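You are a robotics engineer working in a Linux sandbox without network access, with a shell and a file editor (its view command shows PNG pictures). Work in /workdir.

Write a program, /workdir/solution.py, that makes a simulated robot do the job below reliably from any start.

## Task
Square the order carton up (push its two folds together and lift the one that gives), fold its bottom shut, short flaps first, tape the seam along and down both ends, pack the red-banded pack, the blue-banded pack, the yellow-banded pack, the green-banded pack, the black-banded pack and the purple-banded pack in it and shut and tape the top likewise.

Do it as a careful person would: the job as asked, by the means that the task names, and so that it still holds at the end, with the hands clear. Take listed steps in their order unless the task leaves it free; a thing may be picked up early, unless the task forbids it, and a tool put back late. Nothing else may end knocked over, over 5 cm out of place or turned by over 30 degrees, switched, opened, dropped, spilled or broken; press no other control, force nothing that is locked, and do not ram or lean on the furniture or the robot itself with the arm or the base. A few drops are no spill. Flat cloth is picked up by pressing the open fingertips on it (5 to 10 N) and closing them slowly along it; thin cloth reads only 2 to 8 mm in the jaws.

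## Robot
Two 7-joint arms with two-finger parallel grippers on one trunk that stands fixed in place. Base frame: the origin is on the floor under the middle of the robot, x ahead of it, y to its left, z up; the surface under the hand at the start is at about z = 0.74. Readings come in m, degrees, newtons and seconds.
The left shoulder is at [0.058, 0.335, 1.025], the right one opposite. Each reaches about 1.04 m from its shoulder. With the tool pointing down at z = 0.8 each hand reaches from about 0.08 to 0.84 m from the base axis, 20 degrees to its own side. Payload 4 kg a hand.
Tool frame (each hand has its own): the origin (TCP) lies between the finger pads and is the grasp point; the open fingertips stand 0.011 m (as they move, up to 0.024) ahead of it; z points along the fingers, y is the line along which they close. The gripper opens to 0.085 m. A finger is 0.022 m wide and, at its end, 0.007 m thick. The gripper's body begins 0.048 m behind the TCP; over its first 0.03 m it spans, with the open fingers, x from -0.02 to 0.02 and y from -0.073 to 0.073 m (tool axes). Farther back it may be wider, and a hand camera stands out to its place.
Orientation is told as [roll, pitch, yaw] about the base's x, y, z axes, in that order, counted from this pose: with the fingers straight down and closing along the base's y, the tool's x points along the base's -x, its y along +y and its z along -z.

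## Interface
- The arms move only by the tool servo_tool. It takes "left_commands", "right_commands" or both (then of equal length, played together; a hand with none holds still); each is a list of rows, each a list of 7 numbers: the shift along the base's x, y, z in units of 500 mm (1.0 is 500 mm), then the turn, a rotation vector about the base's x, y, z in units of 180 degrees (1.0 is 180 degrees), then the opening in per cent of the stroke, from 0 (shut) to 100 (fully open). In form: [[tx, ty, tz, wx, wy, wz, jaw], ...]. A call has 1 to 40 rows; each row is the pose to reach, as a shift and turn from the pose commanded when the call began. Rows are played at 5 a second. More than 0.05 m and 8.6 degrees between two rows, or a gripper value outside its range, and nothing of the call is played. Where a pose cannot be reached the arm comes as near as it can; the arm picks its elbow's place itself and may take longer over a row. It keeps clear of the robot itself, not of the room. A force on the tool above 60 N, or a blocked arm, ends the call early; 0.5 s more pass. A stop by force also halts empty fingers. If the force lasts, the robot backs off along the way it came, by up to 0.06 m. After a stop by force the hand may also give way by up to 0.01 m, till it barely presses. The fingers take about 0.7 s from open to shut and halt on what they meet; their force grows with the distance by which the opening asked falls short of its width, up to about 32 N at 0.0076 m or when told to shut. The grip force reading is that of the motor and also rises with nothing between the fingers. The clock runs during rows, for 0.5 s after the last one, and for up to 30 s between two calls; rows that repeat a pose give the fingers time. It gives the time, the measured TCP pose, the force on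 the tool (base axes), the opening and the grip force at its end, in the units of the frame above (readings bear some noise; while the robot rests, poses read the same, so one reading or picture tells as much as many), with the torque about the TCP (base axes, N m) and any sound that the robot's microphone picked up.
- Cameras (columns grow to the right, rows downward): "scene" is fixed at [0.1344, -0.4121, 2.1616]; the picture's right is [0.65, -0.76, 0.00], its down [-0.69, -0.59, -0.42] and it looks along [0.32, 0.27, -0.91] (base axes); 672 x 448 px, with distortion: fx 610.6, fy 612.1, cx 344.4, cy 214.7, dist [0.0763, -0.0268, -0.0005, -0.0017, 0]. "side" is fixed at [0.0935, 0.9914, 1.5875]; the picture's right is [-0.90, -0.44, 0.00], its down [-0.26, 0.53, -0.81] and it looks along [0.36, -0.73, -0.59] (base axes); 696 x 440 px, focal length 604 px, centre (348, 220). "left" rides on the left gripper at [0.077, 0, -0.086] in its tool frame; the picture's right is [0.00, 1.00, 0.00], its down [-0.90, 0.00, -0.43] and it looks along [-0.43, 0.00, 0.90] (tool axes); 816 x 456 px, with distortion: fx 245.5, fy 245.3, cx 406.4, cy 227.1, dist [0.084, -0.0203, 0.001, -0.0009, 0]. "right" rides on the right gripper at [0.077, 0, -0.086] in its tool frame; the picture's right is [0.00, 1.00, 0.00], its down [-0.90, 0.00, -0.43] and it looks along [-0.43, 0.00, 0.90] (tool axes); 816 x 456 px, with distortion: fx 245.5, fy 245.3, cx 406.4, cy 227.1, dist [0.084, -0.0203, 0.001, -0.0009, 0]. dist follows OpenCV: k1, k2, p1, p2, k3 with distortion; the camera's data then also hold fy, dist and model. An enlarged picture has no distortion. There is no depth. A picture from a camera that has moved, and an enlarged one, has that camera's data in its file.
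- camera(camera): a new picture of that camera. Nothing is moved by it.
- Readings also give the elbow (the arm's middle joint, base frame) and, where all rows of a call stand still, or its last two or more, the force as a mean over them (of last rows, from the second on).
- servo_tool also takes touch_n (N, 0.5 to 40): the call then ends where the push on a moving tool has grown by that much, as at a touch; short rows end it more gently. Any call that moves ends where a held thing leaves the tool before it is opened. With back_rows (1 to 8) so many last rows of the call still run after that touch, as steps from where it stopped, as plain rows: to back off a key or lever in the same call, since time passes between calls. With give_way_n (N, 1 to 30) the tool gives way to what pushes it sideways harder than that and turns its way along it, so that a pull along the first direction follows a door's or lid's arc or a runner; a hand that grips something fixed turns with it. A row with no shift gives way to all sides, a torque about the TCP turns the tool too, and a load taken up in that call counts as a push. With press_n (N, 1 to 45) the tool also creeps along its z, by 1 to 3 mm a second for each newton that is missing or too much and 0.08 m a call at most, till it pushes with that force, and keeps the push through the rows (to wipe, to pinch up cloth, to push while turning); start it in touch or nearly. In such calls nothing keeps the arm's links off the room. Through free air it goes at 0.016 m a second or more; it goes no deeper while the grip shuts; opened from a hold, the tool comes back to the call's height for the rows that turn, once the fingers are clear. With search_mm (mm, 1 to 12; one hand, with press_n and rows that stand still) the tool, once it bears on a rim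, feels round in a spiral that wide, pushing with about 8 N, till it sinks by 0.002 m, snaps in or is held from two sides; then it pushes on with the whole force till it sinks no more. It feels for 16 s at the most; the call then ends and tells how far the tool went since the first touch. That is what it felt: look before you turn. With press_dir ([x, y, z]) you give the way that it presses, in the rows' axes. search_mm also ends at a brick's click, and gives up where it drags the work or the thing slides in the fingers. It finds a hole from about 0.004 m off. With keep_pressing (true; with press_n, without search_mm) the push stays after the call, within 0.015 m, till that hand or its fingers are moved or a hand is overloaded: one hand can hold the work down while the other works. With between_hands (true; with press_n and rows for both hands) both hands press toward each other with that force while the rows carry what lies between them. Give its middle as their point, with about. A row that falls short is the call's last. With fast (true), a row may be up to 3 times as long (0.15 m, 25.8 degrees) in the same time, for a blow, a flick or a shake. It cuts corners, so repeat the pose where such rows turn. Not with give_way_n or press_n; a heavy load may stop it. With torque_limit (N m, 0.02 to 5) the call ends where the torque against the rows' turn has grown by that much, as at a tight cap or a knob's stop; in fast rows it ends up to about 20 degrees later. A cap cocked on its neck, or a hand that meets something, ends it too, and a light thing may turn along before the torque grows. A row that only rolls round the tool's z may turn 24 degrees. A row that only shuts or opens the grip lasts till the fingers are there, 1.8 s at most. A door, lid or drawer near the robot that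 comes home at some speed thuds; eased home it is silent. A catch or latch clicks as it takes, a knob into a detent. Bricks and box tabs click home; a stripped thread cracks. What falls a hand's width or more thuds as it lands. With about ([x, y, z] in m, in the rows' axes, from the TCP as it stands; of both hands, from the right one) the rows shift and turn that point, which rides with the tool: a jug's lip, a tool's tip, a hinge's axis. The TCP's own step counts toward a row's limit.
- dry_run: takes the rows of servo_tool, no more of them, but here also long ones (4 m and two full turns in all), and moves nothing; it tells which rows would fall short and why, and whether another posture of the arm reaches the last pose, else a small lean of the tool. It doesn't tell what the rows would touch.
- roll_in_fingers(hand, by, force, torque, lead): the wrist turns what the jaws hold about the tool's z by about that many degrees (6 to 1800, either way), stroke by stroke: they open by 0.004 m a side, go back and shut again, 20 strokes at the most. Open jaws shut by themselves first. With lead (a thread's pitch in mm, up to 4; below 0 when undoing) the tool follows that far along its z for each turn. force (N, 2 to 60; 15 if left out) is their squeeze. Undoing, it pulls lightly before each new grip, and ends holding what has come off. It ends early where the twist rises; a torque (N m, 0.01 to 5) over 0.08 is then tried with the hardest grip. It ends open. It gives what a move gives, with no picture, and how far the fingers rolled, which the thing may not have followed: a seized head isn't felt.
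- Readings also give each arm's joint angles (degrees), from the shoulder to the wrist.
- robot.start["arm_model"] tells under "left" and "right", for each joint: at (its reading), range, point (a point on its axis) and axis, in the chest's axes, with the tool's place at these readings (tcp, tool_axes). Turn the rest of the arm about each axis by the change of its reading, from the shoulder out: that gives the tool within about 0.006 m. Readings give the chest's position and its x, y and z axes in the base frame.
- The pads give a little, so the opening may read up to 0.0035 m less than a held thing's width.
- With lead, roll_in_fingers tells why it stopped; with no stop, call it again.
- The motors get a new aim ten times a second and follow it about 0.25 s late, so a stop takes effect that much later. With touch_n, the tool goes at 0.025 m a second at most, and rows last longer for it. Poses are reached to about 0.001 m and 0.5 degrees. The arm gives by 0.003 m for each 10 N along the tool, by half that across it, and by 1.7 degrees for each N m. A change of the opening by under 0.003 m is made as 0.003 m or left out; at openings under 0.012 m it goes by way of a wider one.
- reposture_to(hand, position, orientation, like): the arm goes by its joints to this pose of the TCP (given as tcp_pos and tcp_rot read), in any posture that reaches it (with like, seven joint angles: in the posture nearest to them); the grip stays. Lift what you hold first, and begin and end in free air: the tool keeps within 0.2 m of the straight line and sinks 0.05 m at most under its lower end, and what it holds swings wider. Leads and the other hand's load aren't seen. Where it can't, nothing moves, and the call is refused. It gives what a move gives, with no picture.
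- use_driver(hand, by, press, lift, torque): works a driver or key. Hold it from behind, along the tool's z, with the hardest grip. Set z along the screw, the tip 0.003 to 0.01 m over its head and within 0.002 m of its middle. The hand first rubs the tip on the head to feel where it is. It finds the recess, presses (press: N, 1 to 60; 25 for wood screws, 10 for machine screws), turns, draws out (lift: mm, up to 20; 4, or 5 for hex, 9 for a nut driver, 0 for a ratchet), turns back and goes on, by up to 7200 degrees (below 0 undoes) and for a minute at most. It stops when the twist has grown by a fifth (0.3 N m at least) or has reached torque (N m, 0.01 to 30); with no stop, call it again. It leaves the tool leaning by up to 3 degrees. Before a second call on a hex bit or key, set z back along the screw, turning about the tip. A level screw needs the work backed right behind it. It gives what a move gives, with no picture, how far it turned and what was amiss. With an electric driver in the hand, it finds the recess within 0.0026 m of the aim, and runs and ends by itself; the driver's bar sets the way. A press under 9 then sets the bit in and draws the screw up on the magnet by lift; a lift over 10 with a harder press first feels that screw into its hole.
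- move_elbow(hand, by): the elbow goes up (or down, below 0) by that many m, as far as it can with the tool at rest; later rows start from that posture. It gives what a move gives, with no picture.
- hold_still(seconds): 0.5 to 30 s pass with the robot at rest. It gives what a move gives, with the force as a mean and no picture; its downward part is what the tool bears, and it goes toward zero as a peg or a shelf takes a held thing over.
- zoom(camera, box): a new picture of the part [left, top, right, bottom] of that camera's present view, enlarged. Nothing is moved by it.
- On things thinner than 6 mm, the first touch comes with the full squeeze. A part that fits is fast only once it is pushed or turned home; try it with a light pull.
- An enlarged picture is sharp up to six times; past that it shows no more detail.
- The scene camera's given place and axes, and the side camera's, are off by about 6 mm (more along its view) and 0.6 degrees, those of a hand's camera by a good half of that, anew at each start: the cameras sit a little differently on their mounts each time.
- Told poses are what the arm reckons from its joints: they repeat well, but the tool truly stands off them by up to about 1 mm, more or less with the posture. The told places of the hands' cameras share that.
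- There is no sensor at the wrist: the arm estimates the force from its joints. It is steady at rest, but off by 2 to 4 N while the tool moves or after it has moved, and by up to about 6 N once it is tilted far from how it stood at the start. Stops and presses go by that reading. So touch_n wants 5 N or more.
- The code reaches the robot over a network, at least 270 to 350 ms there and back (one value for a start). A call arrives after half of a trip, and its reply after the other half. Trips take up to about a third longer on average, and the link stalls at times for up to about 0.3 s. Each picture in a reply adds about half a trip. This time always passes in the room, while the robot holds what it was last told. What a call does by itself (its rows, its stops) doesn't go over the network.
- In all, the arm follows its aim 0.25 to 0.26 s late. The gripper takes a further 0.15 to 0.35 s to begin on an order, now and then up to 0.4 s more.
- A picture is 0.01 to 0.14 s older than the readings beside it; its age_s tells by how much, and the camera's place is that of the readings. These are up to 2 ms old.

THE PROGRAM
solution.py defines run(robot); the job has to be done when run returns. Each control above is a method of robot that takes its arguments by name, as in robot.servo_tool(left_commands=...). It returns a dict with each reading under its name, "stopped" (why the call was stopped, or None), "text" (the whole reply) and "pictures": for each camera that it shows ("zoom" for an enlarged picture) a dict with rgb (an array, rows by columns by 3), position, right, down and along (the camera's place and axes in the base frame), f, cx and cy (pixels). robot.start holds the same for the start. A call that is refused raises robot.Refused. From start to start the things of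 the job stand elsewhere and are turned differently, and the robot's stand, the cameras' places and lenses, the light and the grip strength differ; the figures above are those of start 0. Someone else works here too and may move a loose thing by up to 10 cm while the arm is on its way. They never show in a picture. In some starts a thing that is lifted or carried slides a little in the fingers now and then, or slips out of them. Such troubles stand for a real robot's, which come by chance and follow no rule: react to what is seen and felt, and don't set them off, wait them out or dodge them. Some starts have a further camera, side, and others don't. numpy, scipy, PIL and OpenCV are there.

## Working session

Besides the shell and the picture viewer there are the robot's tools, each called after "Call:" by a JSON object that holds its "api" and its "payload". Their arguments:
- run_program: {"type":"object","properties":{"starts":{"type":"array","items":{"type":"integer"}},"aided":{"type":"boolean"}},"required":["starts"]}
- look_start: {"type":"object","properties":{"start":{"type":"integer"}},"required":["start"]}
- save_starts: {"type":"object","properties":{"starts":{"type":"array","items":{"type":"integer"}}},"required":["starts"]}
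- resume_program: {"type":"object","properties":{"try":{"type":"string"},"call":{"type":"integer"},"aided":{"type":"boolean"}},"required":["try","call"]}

Start 0 reads:
t: 0.0
left_tcp_pos: [0.4986, 0.2153, 1.0282]
left_tcp_rot: [-0.1, 0.0, 0.0]
left_ft_force: [0.0, 0.0, 0.0]
left_torque: [0.0, 0.0, 0.0]
left_gripper_width: 0.0852
left_gripper_force: 0.0
left_joint angles: [-17.8, 29.3, -52.2, 82.7, 23.1, 79.2, 144.8]
left_elbow: [0.2501, 0.3989, 1.3941]
right_tcp_pos: [0.4877, -0.2388, 1.0336]
right_tcp_rot: [0.1, 0.0, 0.1]
right_ft_force: [0.0, 0.0, 0.0]
right_torque: [0.0, 0.0, 0.0]
right_gripper_width: 0.0852
right_gripper_force: 0.0
right_joint angles: [-28.5, 33.2, -68.2, 84.9, 30.7, 82.5, 139.8]
right_elbow: [0.2541, -0.446, 1.38]
chest position: [0.0001, 0.0001, 1.0247]
chest axes: [[1.0, 0.0004, 0.0], [-0.0004, 1.0, 0.0], [0.0, 0.0, 1.0]]
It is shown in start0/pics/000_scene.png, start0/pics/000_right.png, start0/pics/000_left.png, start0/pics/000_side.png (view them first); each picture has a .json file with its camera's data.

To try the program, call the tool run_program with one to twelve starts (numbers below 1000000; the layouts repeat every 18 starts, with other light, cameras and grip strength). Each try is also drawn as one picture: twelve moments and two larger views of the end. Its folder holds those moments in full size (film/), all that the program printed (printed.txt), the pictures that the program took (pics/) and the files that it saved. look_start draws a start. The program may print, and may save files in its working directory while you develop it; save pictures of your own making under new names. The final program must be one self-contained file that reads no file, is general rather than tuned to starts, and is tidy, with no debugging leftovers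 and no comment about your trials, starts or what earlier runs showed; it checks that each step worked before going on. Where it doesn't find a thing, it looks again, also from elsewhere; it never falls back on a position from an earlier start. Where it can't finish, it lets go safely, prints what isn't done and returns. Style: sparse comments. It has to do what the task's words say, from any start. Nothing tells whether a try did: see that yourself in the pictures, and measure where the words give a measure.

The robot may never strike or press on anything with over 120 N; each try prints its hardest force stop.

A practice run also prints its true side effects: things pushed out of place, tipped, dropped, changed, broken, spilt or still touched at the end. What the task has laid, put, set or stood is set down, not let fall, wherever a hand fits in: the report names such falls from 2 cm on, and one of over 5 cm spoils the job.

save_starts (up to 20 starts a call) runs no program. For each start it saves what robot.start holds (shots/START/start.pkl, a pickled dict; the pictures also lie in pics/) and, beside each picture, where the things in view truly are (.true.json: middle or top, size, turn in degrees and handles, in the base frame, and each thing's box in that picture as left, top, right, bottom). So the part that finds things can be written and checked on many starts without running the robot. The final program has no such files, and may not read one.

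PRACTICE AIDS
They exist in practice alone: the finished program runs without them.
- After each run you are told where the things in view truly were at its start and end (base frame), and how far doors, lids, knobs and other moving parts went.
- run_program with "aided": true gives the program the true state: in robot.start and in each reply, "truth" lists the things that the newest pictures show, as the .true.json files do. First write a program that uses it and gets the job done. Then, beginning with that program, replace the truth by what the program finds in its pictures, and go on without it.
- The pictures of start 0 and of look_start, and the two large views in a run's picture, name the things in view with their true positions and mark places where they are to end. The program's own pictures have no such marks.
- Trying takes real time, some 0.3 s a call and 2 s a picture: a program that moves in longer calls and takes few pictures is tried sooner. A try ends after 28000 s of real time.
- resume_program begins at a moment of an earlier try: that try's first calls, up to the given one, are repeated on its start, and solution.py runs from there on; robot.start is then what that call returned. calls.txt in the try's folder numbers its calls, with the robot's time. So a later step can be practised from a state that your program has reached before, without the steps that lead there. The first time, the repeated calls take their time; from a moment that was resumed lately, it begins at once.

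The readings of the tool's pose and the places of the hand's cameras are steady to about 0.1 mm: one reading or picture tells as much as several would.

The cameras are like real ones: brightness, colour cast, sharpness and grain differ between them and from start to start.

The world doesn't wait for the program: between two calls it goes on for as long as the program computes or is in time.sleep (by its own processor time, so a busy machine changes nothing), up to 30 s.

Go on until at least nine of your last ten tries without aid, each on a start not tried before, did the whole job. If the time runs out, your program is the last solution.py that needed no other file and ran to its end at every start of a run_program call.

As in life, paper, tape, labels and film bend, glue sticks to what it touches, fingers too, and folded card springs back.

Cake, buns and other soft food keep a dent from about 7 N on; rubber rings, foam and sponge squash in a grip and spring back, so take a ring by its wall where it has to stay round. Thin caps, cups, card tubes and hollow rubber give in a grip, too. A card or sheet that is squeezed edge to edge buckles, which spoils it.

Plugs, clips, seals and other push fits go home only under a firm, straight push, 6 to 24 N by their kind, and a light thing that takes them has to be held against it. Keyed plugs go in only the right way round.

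```bash
cd /workdir; ls -laR . | head -60; cat start0/pics/*.json; nproc; free -g; python3 -V
```

```text
.:
total 16
drwxr-xr-x  4 agent agent 4096 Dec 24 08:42 .
drwxr-xr-x 22 root  root  4096 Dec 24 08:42 ..
drwxr-xr-x  2 agent agent 4096 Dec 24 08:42 pics
drwxr-xr-x  3 agent agent 4096 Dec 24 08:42 start0

./pics:
total 8
drwxr-xr-x 2 agent agent 4096 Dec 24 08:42 .
drwxr-xr-x 4 agent agent 4096 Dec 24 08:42 ..

./start0:
total 12
drwxr-xr-x 3 agent agent 4096 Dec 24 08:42 .
drwxr-xr-x 4 agent agent 4096 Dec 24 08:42 ..
drwxr-xr-x 2 agent agent 4096 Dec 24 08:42 pics

./start0/pics:
total 1872
drwxr-xr-x 2 agent agent   4096 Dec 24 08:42 .
drwxr-xr-x 3 agent agent   4096 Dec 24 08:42 ..
-rw-r--r-- 1 agent agent    273 Jan  1  1970 000_left.json
-rw-r--r-- 1 agent agent 464456 Jan  1  1970 000_left.png
-rw-r--r-- 1 agent agent    273 Jan  1  1970 000_right.json
-rw-r--r-- 1 agent agent 529080 Jan  1  1970 000_right.png
-rw-r--r-- 1 agent agent    277 Jan  1  1970 000_scene.json
-rw-r--r-- 1 agent agent 461153 Jan  1  1970 000_scene.png
-rw-r--r-- 1 agent agent    198 Jan  1  1970 000_side.json
-rw-r--r-- 1 agent agent 428561 Jan  1  1970 000_side.png
{"position": [0.4217, 0.2155, 1.1134], "right": [-0.0009, 1.0, -0.0036], "down": [0.9022, 0.0023, 0.4312], "along": [0.4312, -0.0029, -0.9022], "f": 245.5, "cx": 406.4, "cy": 227.1, "fy": 245.3, "dist": [0.084, -0.0203, 0.001, -0.0009, 0], "model": "radial", "age_s": 0.04}{"position": [0.4118, -0.2391, 1.1196], "right": [-0.0017, 1.0, 0.0002], "down": [0.9022, 0.0015, 0.4314], "along": [0.4314, 0.0009, -0.9022], "f": 245.5, "cx": 406.4, "cy": 227.1, "fy": 245.3, "dist": [0.084, -0.0203, 0.001, -0.0009, 0], "model": "radial", "age_s": 0.031}{"position": [0.1344, -0.4121, 2.1616], "right": [0.6465, -0.7629, 0.0], "down": [-0.6934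, -0.5877, -0.4169], "along": [0.318, 0.2695, -0.909], "f": 610.6, "cx": 344.4, "cy": 214.7, "fy": 612.1, "dist": [0.0763, -0.0268, -0.0005, -0.0017, 0], "model": "radial", "age_s": 0.073}{"position": [0.0935, 0.9914, 1.5875], "right": [-0.8973, -0.4414, 0.0], "down": [-0.2587, 0.5259, -0.8102], "along": [0.3577, -0.727, -0.5861], "f": 604.4, "cx": 348.0, "cy": 220.0, "age_s": 0.089}2
               total        used        free      shared  buff/cache   available
Mem:               3           0           3           0           0           3
Swap:              0           0           0
Python 3.13.15
```

View /workdir/start0/pics/000_scene.png

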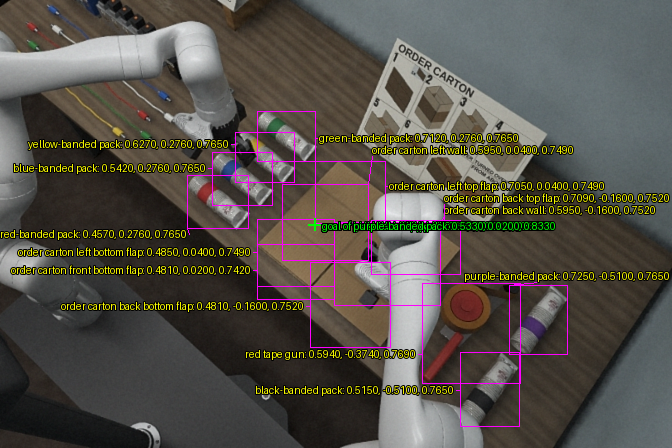

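View /workdir/start0/pics/000_side.png

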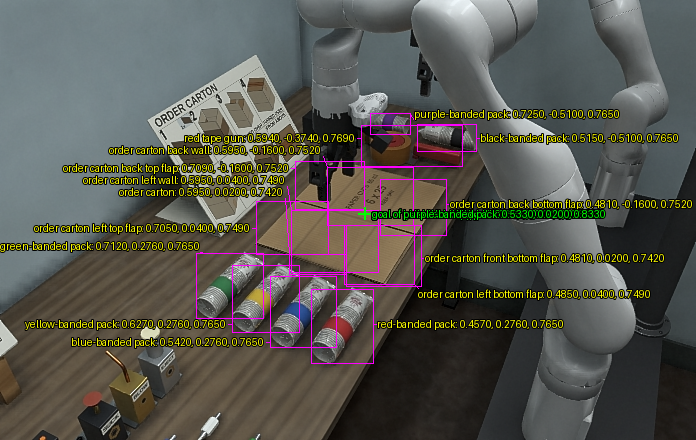

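View /workdir/start0/pics/000_left.png

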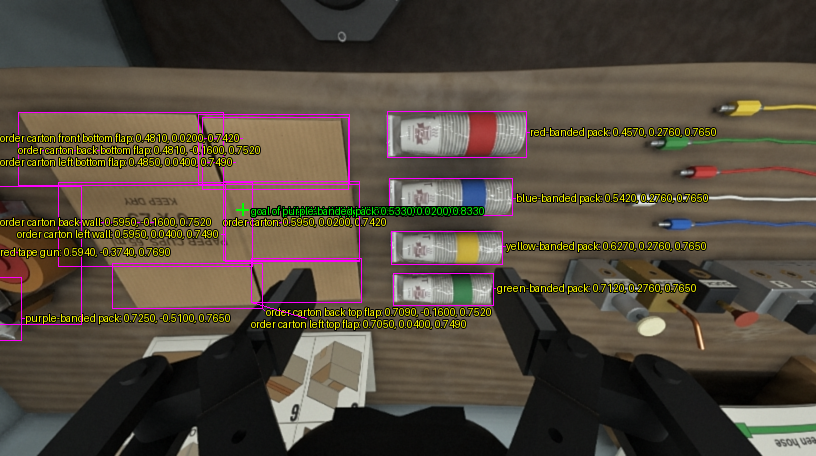

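View /workdir/start0/pics/000_right.png

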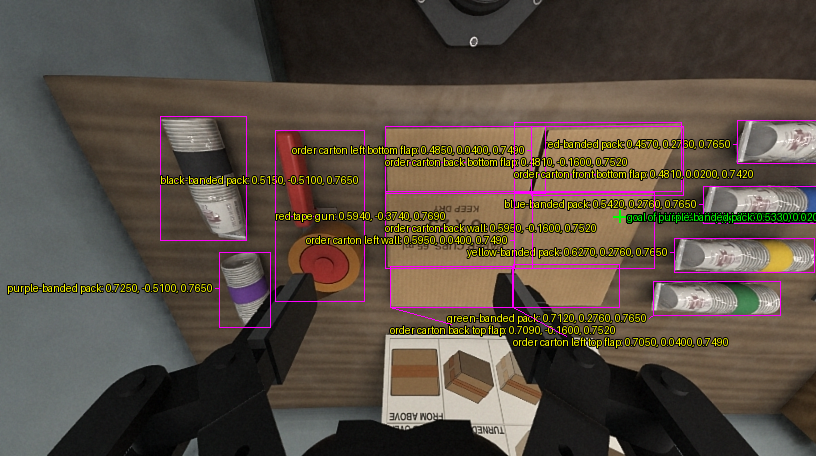

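Call:
{"api": "save_starts", "payload": {"starts": [0,1,2,3,4,5,6,7,8,9,10,11,12,13,14,15,16,17]}}

```text
shots/0: start.pkl, pics/000_scene.true.json, pics/000_right.true.json, pics/000_left.true.json, pics/000_side.true.json
shots/1: start.pkl, pics/000_scene.true.json, pics/000_right.true.json, pics/000_left.true.json, pics/000_side.true.json
shots/2: start.pkl, pics/000_scene.true.json, pics/000_right.true.json, pics/000_left.true.json, pics/000_side.true.json
shots/3: start.pkl, pics/000_scene.true.json, pics/000_right.true.json, pics/000_left.true.json, pics/000_side.true.json
shots/4: start.pkl, pics/000_scene.true.json, pics/000_right.true.json, pics/000_left.true.json, pics/000_side.true.json
shots/5: start.pkl, pics/000_scene.true.json, pics/000_right.true.json, pics/000_left.true.json, pics/000_side.true.json
shots/6: start.pkl, pics/000_scene.true.json, pics/000_right.true.json, pics/000_left.true.json, pics/000_side.true.json
shots/7: start.pkl, pics/000_scene.true.json, pics/000_right.true.json, pics/000_left.true.json, pics/000_side.true.json
shots/8: start.pkl, pics/000_scene.true.json, pics/000_right.true.json, pics/000_left.true.json, pics/000_side.true.json
shots/9: start.pkl, pics/000_scene.true.json, pics/000_right.true.json, pics/000_left.true.json, pics/000_side.true.json
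shots/10: start.pkl, pics/000_scene.true.json, pics/000_right.true.json, pics/000_left.true.json, pics/000_side.true.json
shots/11: start.pkl, pics/000_scene.true.json, pics/000_right.true.json, pics/000_left.true.json, pics/000_side.true.json
shots/12: start.pkl, pics/000_scene.true.json, pics/000_right.true.json, pics/000_left.true.json, pics/000_side.true.json
shots/13: start.pkl, pics/000_scene.true.json, pics/000_right.true.json, pics/000_left.true.json, pics/000_side.true.json
shots/14: start.pkl, pics/000_scene.true.json, pics/000_right.true.json, pics/000_left.true.json, pics/000_side.true.json
shots/15: start.pkl, pics/000_scene.true.json, pics/000_right.true.json, pics/000_left.true.json, pics/000_side.true.json
shots/16: start.pkl, pics/000_scene.true.json, pics/000_right.true.json, pics/000_left.true.json, pics/000_side.true.json
shots/17: start.pkl, pics/000_scene.true.json, pics/000_right.true.json, pics/000_left.true.json, pics/000_side.true.json
```

```bash
cd /workdir; ls shots/0/pics; python3 -c "
import json
for t in json.load(open('shots/0/pics/000_scene.true.json')): print(t)
" ; cat shots/0/pics/000_scene.true.json | head -c 600; python3 -c "
import pickle
s=pickle.load(open('shots/0/start.pkl','rb'))
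for k,v in s.items():
    if k!='pictures': print(k,':',v)
for k,v in s['pictures'].items(): print(k,{a:b for a,b in v.items() if a!='rgb'})
"; pip list 2>/dev/null
```

```text
000_left.json
000_left.png
000_left.true.json
000_right.json
000_right.png
000_right.true.json
000_scene.json
000_scene.png
000_scene.true.json
000_side.json
000_side.png
000_side.true.json
time_s
things
{"time_s": 0.0, "things": [{"name": "order carton", "centre": [0.595, 0.02, 0.742], "size": [0.22, 0.136, 0.004], "yaw": -90.0, "tilt": 0, "foot_top_z": [0.74, 0.743]}, {"name": "red-banded pack", "centre": [0.457, 0.276, 0.765], "size": [0.051, 0.051, 0.169], "yaw": 0.0, "tilt": 90, "foot_top_z": [0.733, 0.796], "box": [187, 175, 248, 228]}, {"name": "order carton inside", "top": [0.533, 0.02, 0.833], "size": [0.208, 0.168], "yaw": -90.0}, {"name": "blue-banded pack", "centre": [0.542, 0.276, 0.765], "size": [0.051, 0.051, 0.169], "yaw": 0.0, "tilt": 90, "foot_top_z": [0.733, 0.796], "box": [stopped : None
text : t: 0.0
left_tcp_pos: [0.4986, 0.2153, 1.0282]
left_tcp_rot: [-0.1, 0.0, 0.0]
left_ft_force: [0.0, 0.0, 0.0]
left_torque: [0.0, 0.0, 0.0]
left_gripper_width: 0.0852
left_gripper_force: 0.0
left_joint angles: [-17.8, 29.3, -52.2, 82.7, 23.1, 79.2, 144.8]
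left_elbow: [0.2501, 0.3989, 1.3941]
right_tcp_pos: [0.4877, -0.2388, 1.0336]
right_tcp_rot: [0.1, 0.0, 0.1]
right_ft_force: [0.0, 0.0, 0.0]
right_torque: [0.0, 0.0, 0.0]
right_gripper_width: 0.0852
right_gripper_force: 0.0
right_joint angles: [-28.5, 33.2, -68.2, 84.9, 30.7, 82.5, 139.8]
right_elbow: [0.2541, -0.446, 1.38]
chest position: [0.0001, 0.0001, 1.0247]
chest axes: [[1.0, 0.0004, 0.0], [-0.0004, 1.0, 0.0], [0.0, 0.0, 1.0]]
t : 0.0
left_tcp_pos : [0.4986, 0.2153, 1.0282]
left_tcp_rot : [-0.1, 0.0, 0.0]
left_ft_force : [0.0, 0.0, 0.0]
left_torque : [0.0, 0.0, 0.0]
left_gripper_width : 0.0852
left_gripper_force : 0.0
left_joint angles : [-17.8, 29.3, -52.2, 82.7, 23.1, 79.2, 144.8]
left_elbow : [0.2501, 0.3989, 1.3941]
right_tcp_pos : [0.4877, -0.2388, 1.0336]
right_tcp_rot : [0.1, 0.0, 0.1]
right_ft_force : [0.0, 0.0, 0.0]
right_torque : [0.0, 0.0, 0.0]
right_gripper_width : 0.0852
right_gripper_force : 0.0
right_joint angles : [-28.5, 33.2, -68.2, 84.9, 30.7, 82.5, 139.8]
right_elbow : [0.2541, -0.446, 1.38]
chest position : [0.0001, 0.0001, 1.0247]
chest axes : [[1.0, 0.0004, 0.0], [-0.0004, 1.0, 0.0], [0.0, 0.0, 1.0]]
arm_model : {'left': {'at': [-17.77, 29.33, -52.24, 82.73, 23.1, 79.15, 144.84], 'range': [[-175.0, 175.0], [-126.0, 126.0], [-175.0, 175.0], [2.0, 145.0], [-175.0, 175.0], [-117.0, 117.0], [-175.0, 175.0]], 'point': [[0.06, 0.33, -0.1284], [0.0584, 0.3351, 0.0], [0.1545, 0.3726, 0.1834], [0.2497, 0.399, 0.3693], [0.414, 0.276, 0.3327], [0.4989, 0.2158, 0.3129], [0.4988, 0.2153, 0.1454]], 'axis': [[0.0, 0.0, -1.0], [-0.3052, 0.9523, 0.0], [0.4664, 0.1495, 0.8718], [0.4694, 0.7935, -0.3872], [0.8027, -0.5662, -0.1873], [0.5761, 0.8174, -0.002], [-0.0003, -0.0022, -1.0]], 'slides': [False, False, False, False, False, False, False], 'tcp': [0.4987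, 0.215, 0.0034], 'tool_axes': [[-1.0, 0.0004, 0.0003], [0.0004, 1.0, -0.0022], [-0.0003, -0.0022, -1.0]]}, 'right': {'at': [-28.53, 33.15, -68.18, 84.94, 30.73, 82.55, 139.75], 'range': [[-175.0, 175.0], [-126.0, 126.0], [-175.0, 175.0], [2.0, 145.0], [-175.0, 175.0], [-117.0, 117.0], [-175.0, 175.0]], 'point': [[0.06, -0.33, -0.1284], [0.0574, -0.3347, 0.0], [0.1555, -0.3953, 0.1761], [0.2533, -0.4458, 0.3555], [0.4078, -0.3077, 0.3319], [0.4878, -0.2396, 0.3183], [0.4877, -0.2392, 0.1508]], 'axis': [[0.0, 0.0, 1.0], [0.4777, 0.8785, 0.0], [-0.4805, 0.2612, -0.8372], [-0.5053, 0.6978, 0.5077], [-0.7564, -0.6413, 0.1286], [-0.6466, 0.7628, 0.0012], [-0.0001, -0.0017, 1.0]], 'slides': [False, False, False, False, False, False, False], 'tcp': [0.4877, -0.239, 0.0088], 'tool_axes': [[-1.0, -0.0007, -0.0001], [-0.0007, 1.0, 0.0017], [0.0001, 0.0017, -1.0]]}}
scene {'position': array([ 0.1344, -0.4121,  2.1616]), 'right': array([ 0.6465, -0.7629,  0.    ]), 'down': array([-0.6934, -0.5877, -0.4169]), 'along': array([ 0.318 ,  0.2695, -0.909 ]), 'f': 610.6, 'cx': 344.4, 'cy': 214.7, 'fy': 612.1, 'dist': array([ 0.0763, -0.0268, -0.0005, -0.0017,  0.    ]), 'model': 'radial', 'age_s': 0.073}
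right {'position': array([ 0.4118, -0.2391,  1.1196]), 'right': array([-1.7e-03,  1.0e+00,  2.0e-04]), 'down': array([0.9022, 0.0015, 0.4314]), 'along': array([ 4.314e-01,  9.000e-04, -9.022e-01]), 'f': 245.5, 'cx': 406.4, 'cy': 227.1, 'fy': 245.3, 'dist': array([ 0.084 , -0.0203,  0.001 , -0.0009,  0.    ]), 'model': 'radial', 'age_s': 0.031}
left {'position': array([0.4217, 0.2155, 1.1134]), 'right': array([-9.0e-04,  1.0e+00, -3.6e-03]), 'down': array([0.9022, 0.0023, 0.4312]), 'along': array([ 0.4312, -0.0029, -0.9022]), 'f': 245.5, 'cx': 406.4, 'cy': 227.1, 'fy': 245.3, 'dist': array([ 0.084 , -0.0203,  0.001 , -0.0009,  0.    ]), 'model': 'radial', 'age_s': 0.04}
side {'position': array([0.0935, 0.9914, 1.5875]), 'right': array([-0.8973, -0.4414,  0.    ]), 'down': array([-0.2587,  0.5259, -0.8102]), 'along': array([ 0.3577, -0.727 , -0.5861]), 'f': 604.4, 'cx': 348.0, 'cy': 220.0, 'age_s': 0.089}
```

View /workdir/shots/0/pics/000_scene.png

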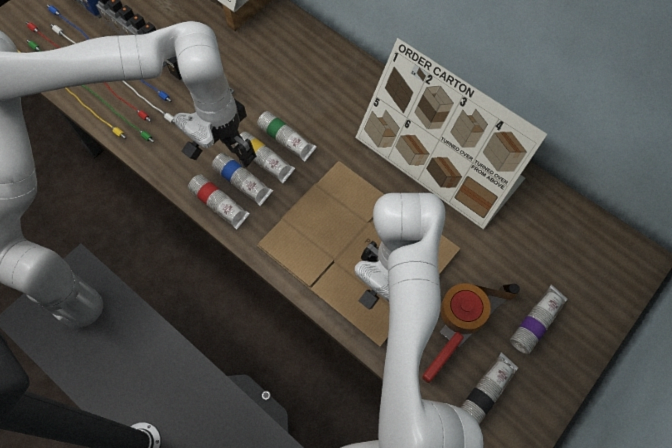

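```bash
cd /workdir; python3 -c "
import json,glob
def things(s):
    d={}
    for f in glob.glob(f'shots/{s}/pics/*.true.json'):
        for t in json.load(open(f))['things']:
            t.pop('box',None); d[t['name']]=t
    return d
for t in things(0).values(): print(t)
for s in range(18):
    d=things(s)
    print(s, d['order carton']['centre'],d['order carton']['size'],d['order carton']['yaw'],[ (k[:4],v['centre'][:2],v['yaw']) for k,v in d.items() if 'gun' in k and 'centre' in v], len(d))
"
python3 -c "
from PIL import Image
W=Image.new('RGB',(448*4,299*5))
for s in range(18):
    W.paste(Image.open(f'shots/{s}/pics/000_scene.png').resize((448,299)),((s%4)*448,(s//4)*299))
W.save('pics/all.png')
"
```

```text
{'name': 'order carton', 'centre': [0.595, 0.02, 0.742], 'size': [0.22, 0.136, 0.004], 'yaw': -90.0, 'tilt': 0, 'foot_top_z': [0.74, 0.743]}
{'name': 'red-banded pack', 'centre': [0.457, 0.276, 0.765], 'size': [0.051, 0.051, 0.169], 'yaw': 0.0, 'tilt': 90, 'foot_top_z': [0.733, 0.796]}
{'name': 'order carton inside', 'top': [0.533, 0.02, 0.833], 'size': [0.208, 0.168], 'yaw': -90.0}
{'name': 'blue-banded pack', 'centre': [0.542, 0.276, 0.765], 'size': [0.051, 0.051, 0.169], 'yaw': 0.0, 'tilt': 90, 'foot_top_z': [0.733, 0.796]}
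{'name': 'yellow-banded pack', 'centre': [0.627, 0.276, 0.765], 'size': [0.051, 0.051, 0.169], 'yaw': 0.0, 'tilt': 90, 'foot_top_z': [0.733, 0.796]}
{'name': 'green-banded pack', 'centre': [0.712, 0.276, 0.765], 'size': [0.051, 0.051, 0.169], 'yaw': 0.0, 'tilt': 90, 'foot_top_z': [0.733, 0.796]}
{'name': 'black-banded pack', 'centre': [0.515, -0.51, 0.765], 'size': [0.051, 0.051, 0.169], 'yaw': 90.0, 'tilt': 90, 'foot_top_z': [0.733, 0.796]}
{'name': 'purple-banded pack', 'centre': [0.725, -0.51, 0.765], 'size': [0.051, 0.051, 0.169], 'yaw': 90.0, 'tilt': 90, 'foot_top_z': [0.733, 0.796]}
{'name': 'order carton back bottom flap', 'centre': [0.481, -0.16, 0.752], 'handles': [[0.444, -0.195, 0.752]], 'moves': 'turns', 'axis': [0.0, -1.0, 0.0], 'pivot': [0.527, -0.16, 0.752], 'now': 0.0, 'shut_open': [90.0, 0.0]}
{'name': 'order carton back wall', 'centre': [0.595, -0.16, 0.752], 'moves': 'turns', 'axis': [-1.0, 0.0, 0.0], 'pivot': [0.595, -0.27, 0.75], 'now': 178.0, 'shut_open': [90.0, 0.0]}
{'name': 'red tape gun', 'centre': [0.594, -0.374, 0.769], 'size': [0.307, 0.125, 0.058], 'yaw': 0.0, 'tilt': 0, 'foot_top_z': [0.74, 0.798], 'handles': [[0.5, -0.392, 0.769]]}
{'name': 'order carton left bottom flap', 'centre': [0.485, 0.04, 0.749], 'handles': [[0.448, 0.011, 0.75]], 'moves': 'turns', 'axis': [0.0, -1.0, 0.03], 'pivot': [0.531, 0.04, 0.749], 'now': 0.0, 'shut_open': [90.0, 0.0]}
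{'name': 'order carton left wall', 'centre': [0.595, 0.04, 0.749], 'moves': 'turns', 'axis': [-1.0, 0.0, 0.0], 'pivot': [0.595, -0.05, 0.75], 'now': 2.0, 'shut_open': [90.0, 0.0]}
{'name': 'order carton front bottom flap', 'centre': [0.481, 0.02, 0.742], 'handles': [[0.444, 0.056, 0.742]], 'moves': 'turns', 'axis': [0.0, 1.0, 0.0], 'pivot': [0.527, 0.02, 0.742], 'now': 0.0, 'shut_open': [90.0, 0.0]}
{'name': 'order carton back top flap', 'centre': [0.709, -0.16, 0.752], 'handles': [[0.746, -0.16, 0.752]], 'moves': 'turns', 'axis': [0.0, 1.0, 0.0], 'pivot': [0.663, -0.16, 0.752], 'now': 0.0, 'shut_open': [90.0, 0.0]}
{'name': 'order carton left top flap', 'centre': [0.705, 0.04, 0.749], 'handles': [[0.742, 0.04, 0.749]], 'moves': 'turns', 'axis': [0.0, 1.0, -0.03], 'pivot': [0.659, 0.04, 0.749], 'now': 0.0, 'shut_open': [90.0, 0.0]}
0 [0.595, 0.02, 0.742] [0.22, 0.136, 0.004] -90.0 [('red ', [0.594, -0.374], 0.0)] 16
1 [0.495, 0.07, 0.742] [0.22, 0.136, 0.004] -90.0 [('red ', [0.494, -0.324], 0.0)] 16
2 [0.595, 0.07, 0.742] [0.22, 0.136, 0.004] -90.0 [('red ', [0.594, -0.325], 0.0)] 15
3 [0.66, 0.043, 0.742] [0.22, 0.136, 0.004] -112.0 [('red ', [0.634, -0.358], -9.0)] 16
4 [0.628, 0.198, 0.742] [0.22, 0.136, 0.004] -75.0 [('red ', [0.63, -0.215], -4.0)] 16
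5 [0.606, 0.177, 0.742] [0.22, 0.136, 0.004] -85.0 [('red ', [0.714, -0.227], -2.0)] 15
6 [0.535, 0.097, 0.742] [0.22, 0.136, 0.004] -85.0 [] 16
7 [0.676, 0.188, 0.742] [0.22, 0.136, 0.004] -105.0 [] 16
8 [0.567, 0.004, 0.742] [0.22, 0.136, 0.004] -66.0 [('red ', [0.61, -0.349], -2.0)] 16
9 [0.617, 0.087, 0.742] [0.22, 0.136, 0.004] -88.0 [('red ', [0.617, -0.282], -7.0)] 14
10 [0.638, 0.141, 0.742] [0.22, 0.136, 0.004] -86.0 [('red ', [0.633, -0.244], -14.0)] 14
11 [0.594, 0.034, 0.742] [0.22, 0.136, 0.004] -79.0 [('red ', [0.63, -0.341], 4.0)] 15
12 [0.595, 0.12, 0.742] [0.22, 0.136, 0.004] -90.0 [('red ', [0.594, -0.275], 0.0)] 16
13 [0.583, 0.17, 0.742] [0.22, 0.136, 0.004] -92.0 [('red ', [0.544, -0.224], 0.0)] 15
14 [0.42, 0.114, 0.742] [0.22, 0.136, 0.004] -79.0 [] 16
15 [0.643, -0.007, 0.742] [0.22, 0.136, 0.004] -91.0 [] 16
16 [0.57, 0.048, 0.742] [0.22, 0.136, 0.004] -93.0 [('red ', [0.58, -0.316], 1.0)] 16
17 [0.626, 0.047, 0.742] [0.22, 0.136, 0.004] -100.0 [] 16
```

View /workdir/pics/all.png

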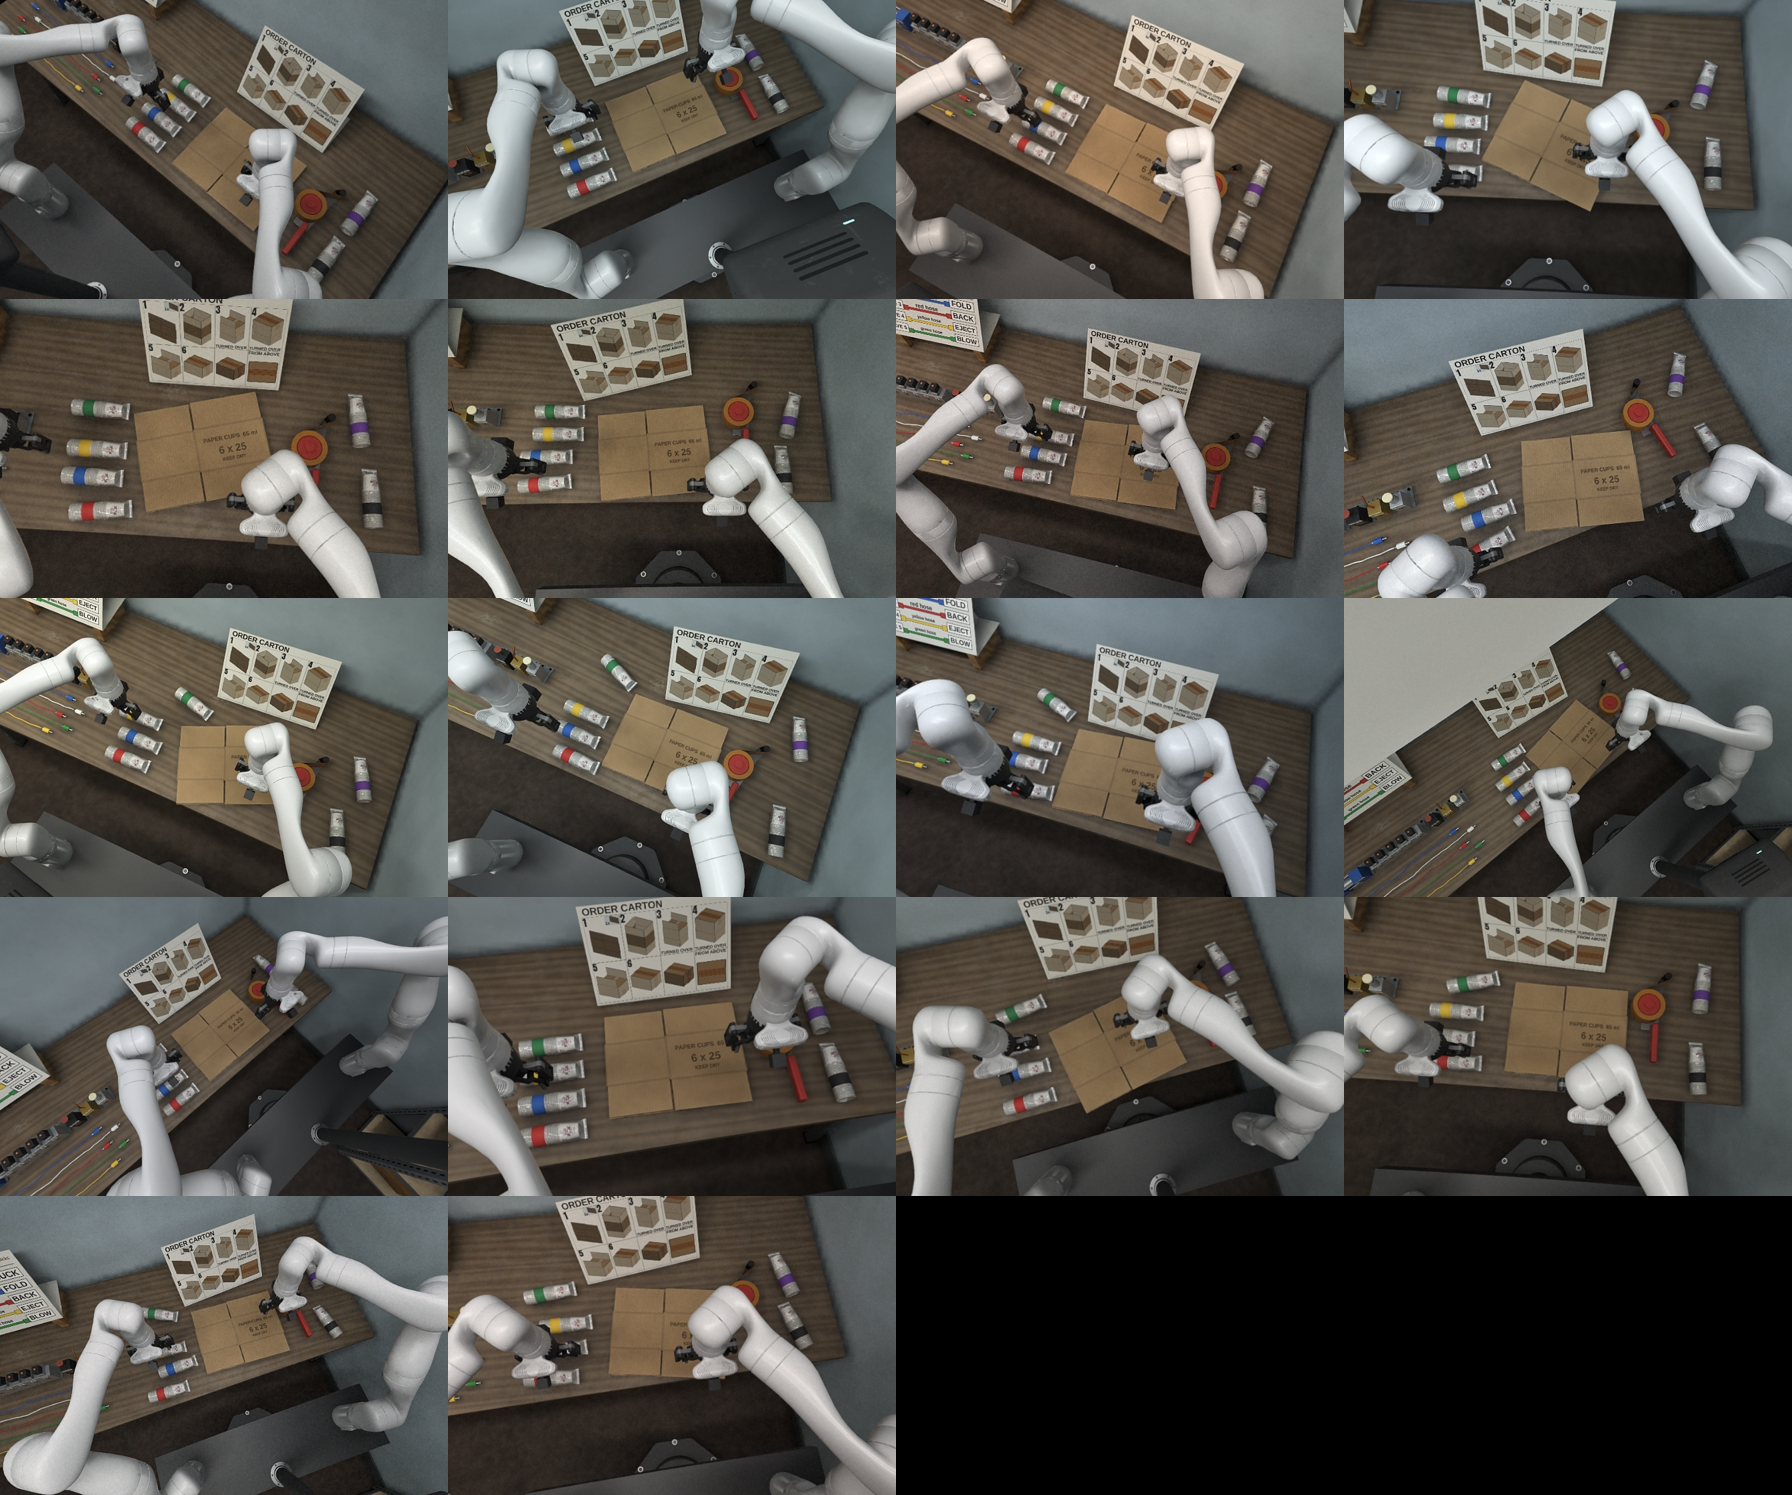

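```bash
cd /workdir; cat > tr.py <<'E'
import json,glob
def things(s):
    d={}
    for f in glob.glob(f'/workdir/shots/{s}/pics/*.true.json'):
        for t in json.load(open(f))['things']:
            t.pop('box',None); d[t['name']]=t
    return d
E
python3 -c "
from tr import *
import pickle,os
for s in range(18):
    d=things(s)
    st=pickle.load(open(f'shots/{s}/start.pkl','rb'))
    print(s,list(st['pictures']),st['left_tcp_pos'],st['right_tcp_pos'],st['chest position'],st['pictures']['left']['rgb'].shape,st['pictures']['left']['f'],st['pictures']['scene']['position'])
    print('   ',[(k[:12],v['centre'][:2],v['yaw']) for k,v in d.items() if 'carton' not in k])
print([ (k,v) for k,v in things(6).items() if 'carton' not in k and 'pack' not in k])
"
cat > solution.py <<'E'
import numpy as np
from PIL import Image
def run(robot):
    for t in robot.start.get('truth',[]): print(t)
    def sv(r,n,k='zoom'): Image.fromarray(r['pictures'][k]['rgb']).save(n+'.png')
    sv(robot.zoom(camera='scene',box=[345,30,560,230]),'card')
    sv(robot.zoom(camera='scene',box=[400,270,560,390]),'gun_top')
    sv(robot.zoom(camera='right',box=[230,110,420,330]),'gun_r')
    r=robot.servo_tool(right_commands=[[0.02*i,-0.03*i,-0.01*i,0,0,0,100] for i in range(1,11)])
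    print(r['text']); print(r.keys())
    r=robot.camera(camera='right'); sv(r,'r1','right'); print(r['text']); print(r.keys())
E
```

```text
0 ['scene', 'right', 'left', 'side'] [0.4986, 0.2153, 1.0282] [0.4877, -0.2388, 1.0336] [0.0001, 0.0001, 1.0247] (456, 816, 3) 245.5 [ 0.1344 -0.4121  2.1616]
    [('red-banded p', [0.457, 0.276], 0.0), ('blue-banded ', [0.542, 0.276], 0.0), ('yellow-bande', [0.627, 0.276], 0.0), ('green-banded', [0.712, 0.276], 0.0), ('black-banded', [0.515, -0.51], 90.0), ('purple-bande', [0.725, -0.51], 90.0), ('red tape gun', [0.594, -0.374], 0.0)]
1 ['scene', 'right', 'left', 'side'] [0.479, 0.2562, 1.0114] [0.438, -0.1406, 1.1057] [-0.0, -0.0, 1.0248] (456, 816, 3) 245.5 [0.0824 0.1149 1.8458]
    [('red-banded p', [0.357, 0.326], 0.0), ('blue-banded ', [0.442, 0.326], 0.0), ('yellow-bande', [0.527, 0.326], 0.0), ('green-banded', [0.612, 0.326], 0.0), ('black-banded', [0.415, -0.46], 90.0), ('purple-bande', [0.625, -0.46], 90.0), ('red tape gun', [0.494, -0.324], 0.0)]
2 ['scene', 'right', 'left', 'side'] [0.4595, 0.29, 1.0741] [0.5062, -0.1976, 1.0427] [-0.0001, 0.0002, 1.0246] (456, 816, 3) 245.5 [ 0.1622 -0.2186  2.1982]
    [('red-banded p', [0.457, 0.326], 0.0), ('blue-banded ', [0.542, 0.326], 0.0), ('yellow-bande', [0.627, 0.326], 0.0), ('green-banded', [0.712, 0.326], 0.0), ('black-banded', [0.514, -0.46], 90.0), ('purple-bande', [0.724, -0.46], 90.0), ('red tape gun', [0.594, -0.325], 0.0)]
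3 ['scene', 'right', 'left', 'side'] [0.4241, 0.1769, 1.1095] [0.5157, -0.1713, 1.0275] [0.0001, 0.0, 1.0249] (456, 816, 3) 245.5 [ 0.309  -0.0987  1.9368]
    [('red-banded p', [0.507, 0.276], 0.0), ('blue-banded ', [0.596, 0.292], -1.0), ('yellow-bande', [0.677, 0.276], 0.0), ('green-banded', [0.765, 0.275], -6.0), ('black-banded', [0.576, -0.552], 87.0), ('purple-bande', [0.851, -0.538], 71.0), ('red tape gun', [0.634, -0.358], -9.0)]
4 ['scene', 'right', 'left', 'side'] [0.5578, 0.5057, 1.007] [0.4565, -0.0475, 1.0032] [-0.0001, 0.0001, 1.0248] (456, 816, 3) 245.5 [0.3417 0.0235 1.9153]
    [('red-banded p', [0.446, 0.386], 6.0), ('blue-banded ', [0.542, 0.426], 0.0), ('yellow-bande', [0.627, 0.426], 0.0), ('green-banded', [0.755, 0.436], -1.0), ('black-banded', [0.536, -0.395], 92.0), ('purple-bande', [0.777, -0.364], 95.0), ('white hose p', [0.555, 0.712], -180.0), ('green hose p', [0.475, 0.717], -180.0), ('red tape gun', [0.63, -0.215], -4.0), ('red hose plu', [0.515, 0.772], -180.0)]
5 ['scene', 'right', 'left', 'side'] [0.4921, 0.3887, 1.1001] [0.4501, -0.094, 1.0593] [-0.0001, 0.0001, 1.0249] (456, 816, 3) 245.5 [0.3604 0.0095 1.9204]
    [('red-banded p', [0.5, 0.457], 6.0), ('blue-banded ', [0.594, 0.459], 1.0), ('yellow-bande', [0.677, 0.426], 0.0), ('green-banded', [0.762, 0.426], 0.0), ('black-banded', [0.545, -0.369], 91.0), ('purple-bande', [0.746, -0.413], 74.0), ('red tape gun', [0.714, -0.227], -2.0)]
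6 ['scene', 'right', 'left', 'side'] [0.4552, 0.2974, 1.0558] [0.4508, -0.094, 1.0845] [0.0001, 0.0001, 1.0248] (456, 816, 3) 245.5 [ 0.03   -0.1263  2.2308]
    [('red-banded p', [0.404, 0.358], 6.0), ('blue-banded ', [0.492, 0.326], 0.0), ('yellow-bande', [0.575, 0.322], 2.0), ('green-banded', [0.707, 0.309], -2.0), ('black-banded', [0.472, -0.497], 95.0), ('purple-bande', [0.758, -0.469], 72.0)]
7 ['scene', 'right', 'left', 'side'] [0.4891, 0.4296, 1.0589] [0.4523, -0.0843, 1.0407] [0.0, 0.0001, 1.0249] (456, 816, 3) 245.5 [0.4156 0.2001 1.9446]
    [('red-banded p', [0.548, 0.456], 10.0), ('blue-banded ', [0.642, 0.426], 0.0), ('yellow-bande', [0.724, 0.465], 1.0), ('green-banded', [0.823, 0.462], -1.0), ('black-banded', [0.601, -0.37], 96.0), ('purple-bande', [0.896, -0.379], 58.0)]
8 ['scene', 'right', 'left', 'side'] [0.5332, 0.2795, 1.0156] [0.4971, -0.2198, 1.0332] [-0.0001, 0.0, 1.0249] (456, 816, 3) 245.5 [ 0.1165 -0.2972  2.2354]
    [('red-banded p', [0.455, 0.28], 2.0), ('blue-banded ', [0.542, 0.276], 0.0), ('yellow-bande', [0.63, 0.32], 1.0), ('green-banded', [0.771, 0.157], -16.0), ('black-banded', [0.517, -0.532], 109.0), ('purple-bande', [0.746, -0.553], 113.0), ('red tape gun', [0.61, -0.349], -2.0)]
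9 ['scene', 'right', 'left', 'side'] [0.4602, 0.2893, 1.1002] [0.4269, -0.1695, 1.075] [-0.0001, -0.0003, 1.0249] (456, 816, 3) 245.5 [ 0.3406 -0.1736  1.9337]
    [('red-banded p', [0.439, 0.275], -1.0), ('blue-banded ', [0.525, 0.319], 0.0), ('yellow-bande', [0.612, 0.327], -1.0), ('green-banded', [0.818, 0.293], -24.0), ('black-banded', [0.499, -0.484], 103.0), ('purple-bande', [0.85, -0.454], 110.0), ('red tape gun', [0.617, -0.282], -7.0)]
10 ['scene', 'right', 'left', 'side'] [0.3917, 0.2418, 1.1065] [0.4408, -0.1314, 1.1108] [0.0, -0.0001, 1.0247] (456, 816, 3) 245.5 [ 0.1854 -0.1051  1.8523]
    [('red-banded p', [0.502, 0.329], 8.0), ('blue-banded ', [0.594, 0.392], 2.0), ('yellow-bande', [0.677, 0.376], 0.0), ('green-banded', [0.855, 0.371], -24.0), ('black-banded', [0.559, -0.433], 68.0), ('purple-bande', [0.772, -0.43], 71.0), ('red tape gun', [0.633, -0.244], -14.0)]
11 ['scene', 'right', 'left', 'side'] [0.4252, 0.1742, 1.0816] [0.437, -0.1429, 1.0975] [0.0001, 0.0, 1.025] (456, 816, 3) 245.5 [0.2655 0.2252 2.2338]
    [('red-banded p', [0.499, 0.304], 5.0), ('blue-banded ', [0.592, 0.276], 0.0), ('yellow-bande', [0.677, 0.276], 0.0), ('green-banded', [0.769, 0.236], -4.0), ('black-banded', [0.578, -0.506], 116.0), ('purple-bande', [0.814, -0.524], 80.0), ('red tape gun', [0.63, -0.341], 4.0)]
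12 ['scene', 'right', 'left', 'side'] [0.5344, 0.3286, 1.0019] [0.4468, -0.1076, 1.0466] [0.0001, 0.0002, 1.025] (456, 816, 3) 245.5 [0.2525 0.2633 1.838 ]
    [('red-banded p', [0.457, 0.376], 0.0), ('blue-banded ', [0.542, 0.376], 0.0), ('yellow-bande', [0.627, 0.376], 0.0), ('green-banded', [0.712, 0.376], 0.0), ('black-banded', [0.514, -0.41], 90.0), ('purple-bande', [0.724, -0.41], 90.0), ('red tape gun', [0.594, -0.275], 0.0)]
13 ['scene', 'right', 'left', 'side'] [0.4185, 0.4026, 1.091] [0.4528, -0.0788, 1.0532] [0.0001, -0.0, 1.0248] (456, 816, 3) 245.5 [0.1166 0.1349 1.841 ]
    [('red-banded p', [0.407, 0.426], 0.0), ('blue-banded ', [0.492, 0.426], 0.0), ('yellow-bande', [0.577, 0.426], 0.0), ('green-banded', [0.662, 0.426], 0.0), ('black-banded', [0.465, -0.36], 90.0), ('purple-bande', [0.675, -0.36], 90.0), ('red tape gun', [0.544, -0.224], 0.0)]
14 ['scene', 'right', 'left', 'side'] [0.4573, 0.2933, 1.0506] [0.456, -0.0527, 1.0182] [0.0001, -0.0001, 1.0249] (456, 816, 3) 245.5 [0.2702 0.0459 1.9216]
    [('red-banded p', [0.334, 0.357], 1.0), ('blue-banded ', [0.441, 0.353], -2.0), ('yellow-bande', [0.527, 0.376], 0.0), ('green-banded', [0.654, 0.319], 9.0), ('black-banded', [0.432, -0.427], 95.0), ('purple-bande', [0.633, -0.423], 103.0)]
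15 ['scene', 'right', 'left', 'side'] [0.5025, 0.2067, 1.0113] [0.4282, -0.1672, 1.1007] [-0.0002, -0.0, 1.0246] (456, 816, 3) 245.5 [ 0.3719 -0.1218  1.94  ]
    [('red-banded p', [0.507, 0.262], 1.0), ('blue-banded ', [0.589, 0.294], -2.0), ('yellow-bande', [0.677, 0.276], 0.0), ('green-banded', [0.783, 0.235], 15.0), ('black-banded', [0.545, -0.532], 93.0), ('purple-bande', [0.822, -0.548], 84.0), ('green hose p', [0.525, 0.567], -180.0)]
16 ['scene', 'right', 'left', 'side'] [0.5018, 0.305, 1.0119] [0.5173, -0.1648, 1.0089] [0.0, 0.0001, 1.0248] (456, 816, 3) 245.5 [0.1832 0.1428 1.8917]
    [('red-banded p', [0.394, 0.338], -2.0), ('blue-banded ', [0.488, 0.274], 1.0), ('yellow-bande', [0.574, 0.302], -4.0), ('green-banded', [0.757, 0.29], -26.0), ('black-banded', [0.472, -0.446], 101.0), ('purple-bande', [0.733, -0.492], 85.0), ('red tape gun', [0.58, -0.316], 1.0)]
17 ['scene', 'right', 'left', 'side'] [0.5113, 0.2677, 1.0043] [0.4453, -0.1138, 1.0695] [0.0, -0.0, 1.0249] (456, 816, 3) 245.5 [ 0.286  -0.0191  1.9015]
    [('red-banded p', [0.502, 0.359], -5.0), ('blue-banded ', [0.592, 0.326], 0.0), ('yellow-bande', [0.68, 0.301], -1.0), ('green-banded', [0.802, 0.348], 5.0), ('black-banded', [0.566, -0.477], 105.0), ('purple-bande', [0.76, -0.479], 102.0)]
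[]
```

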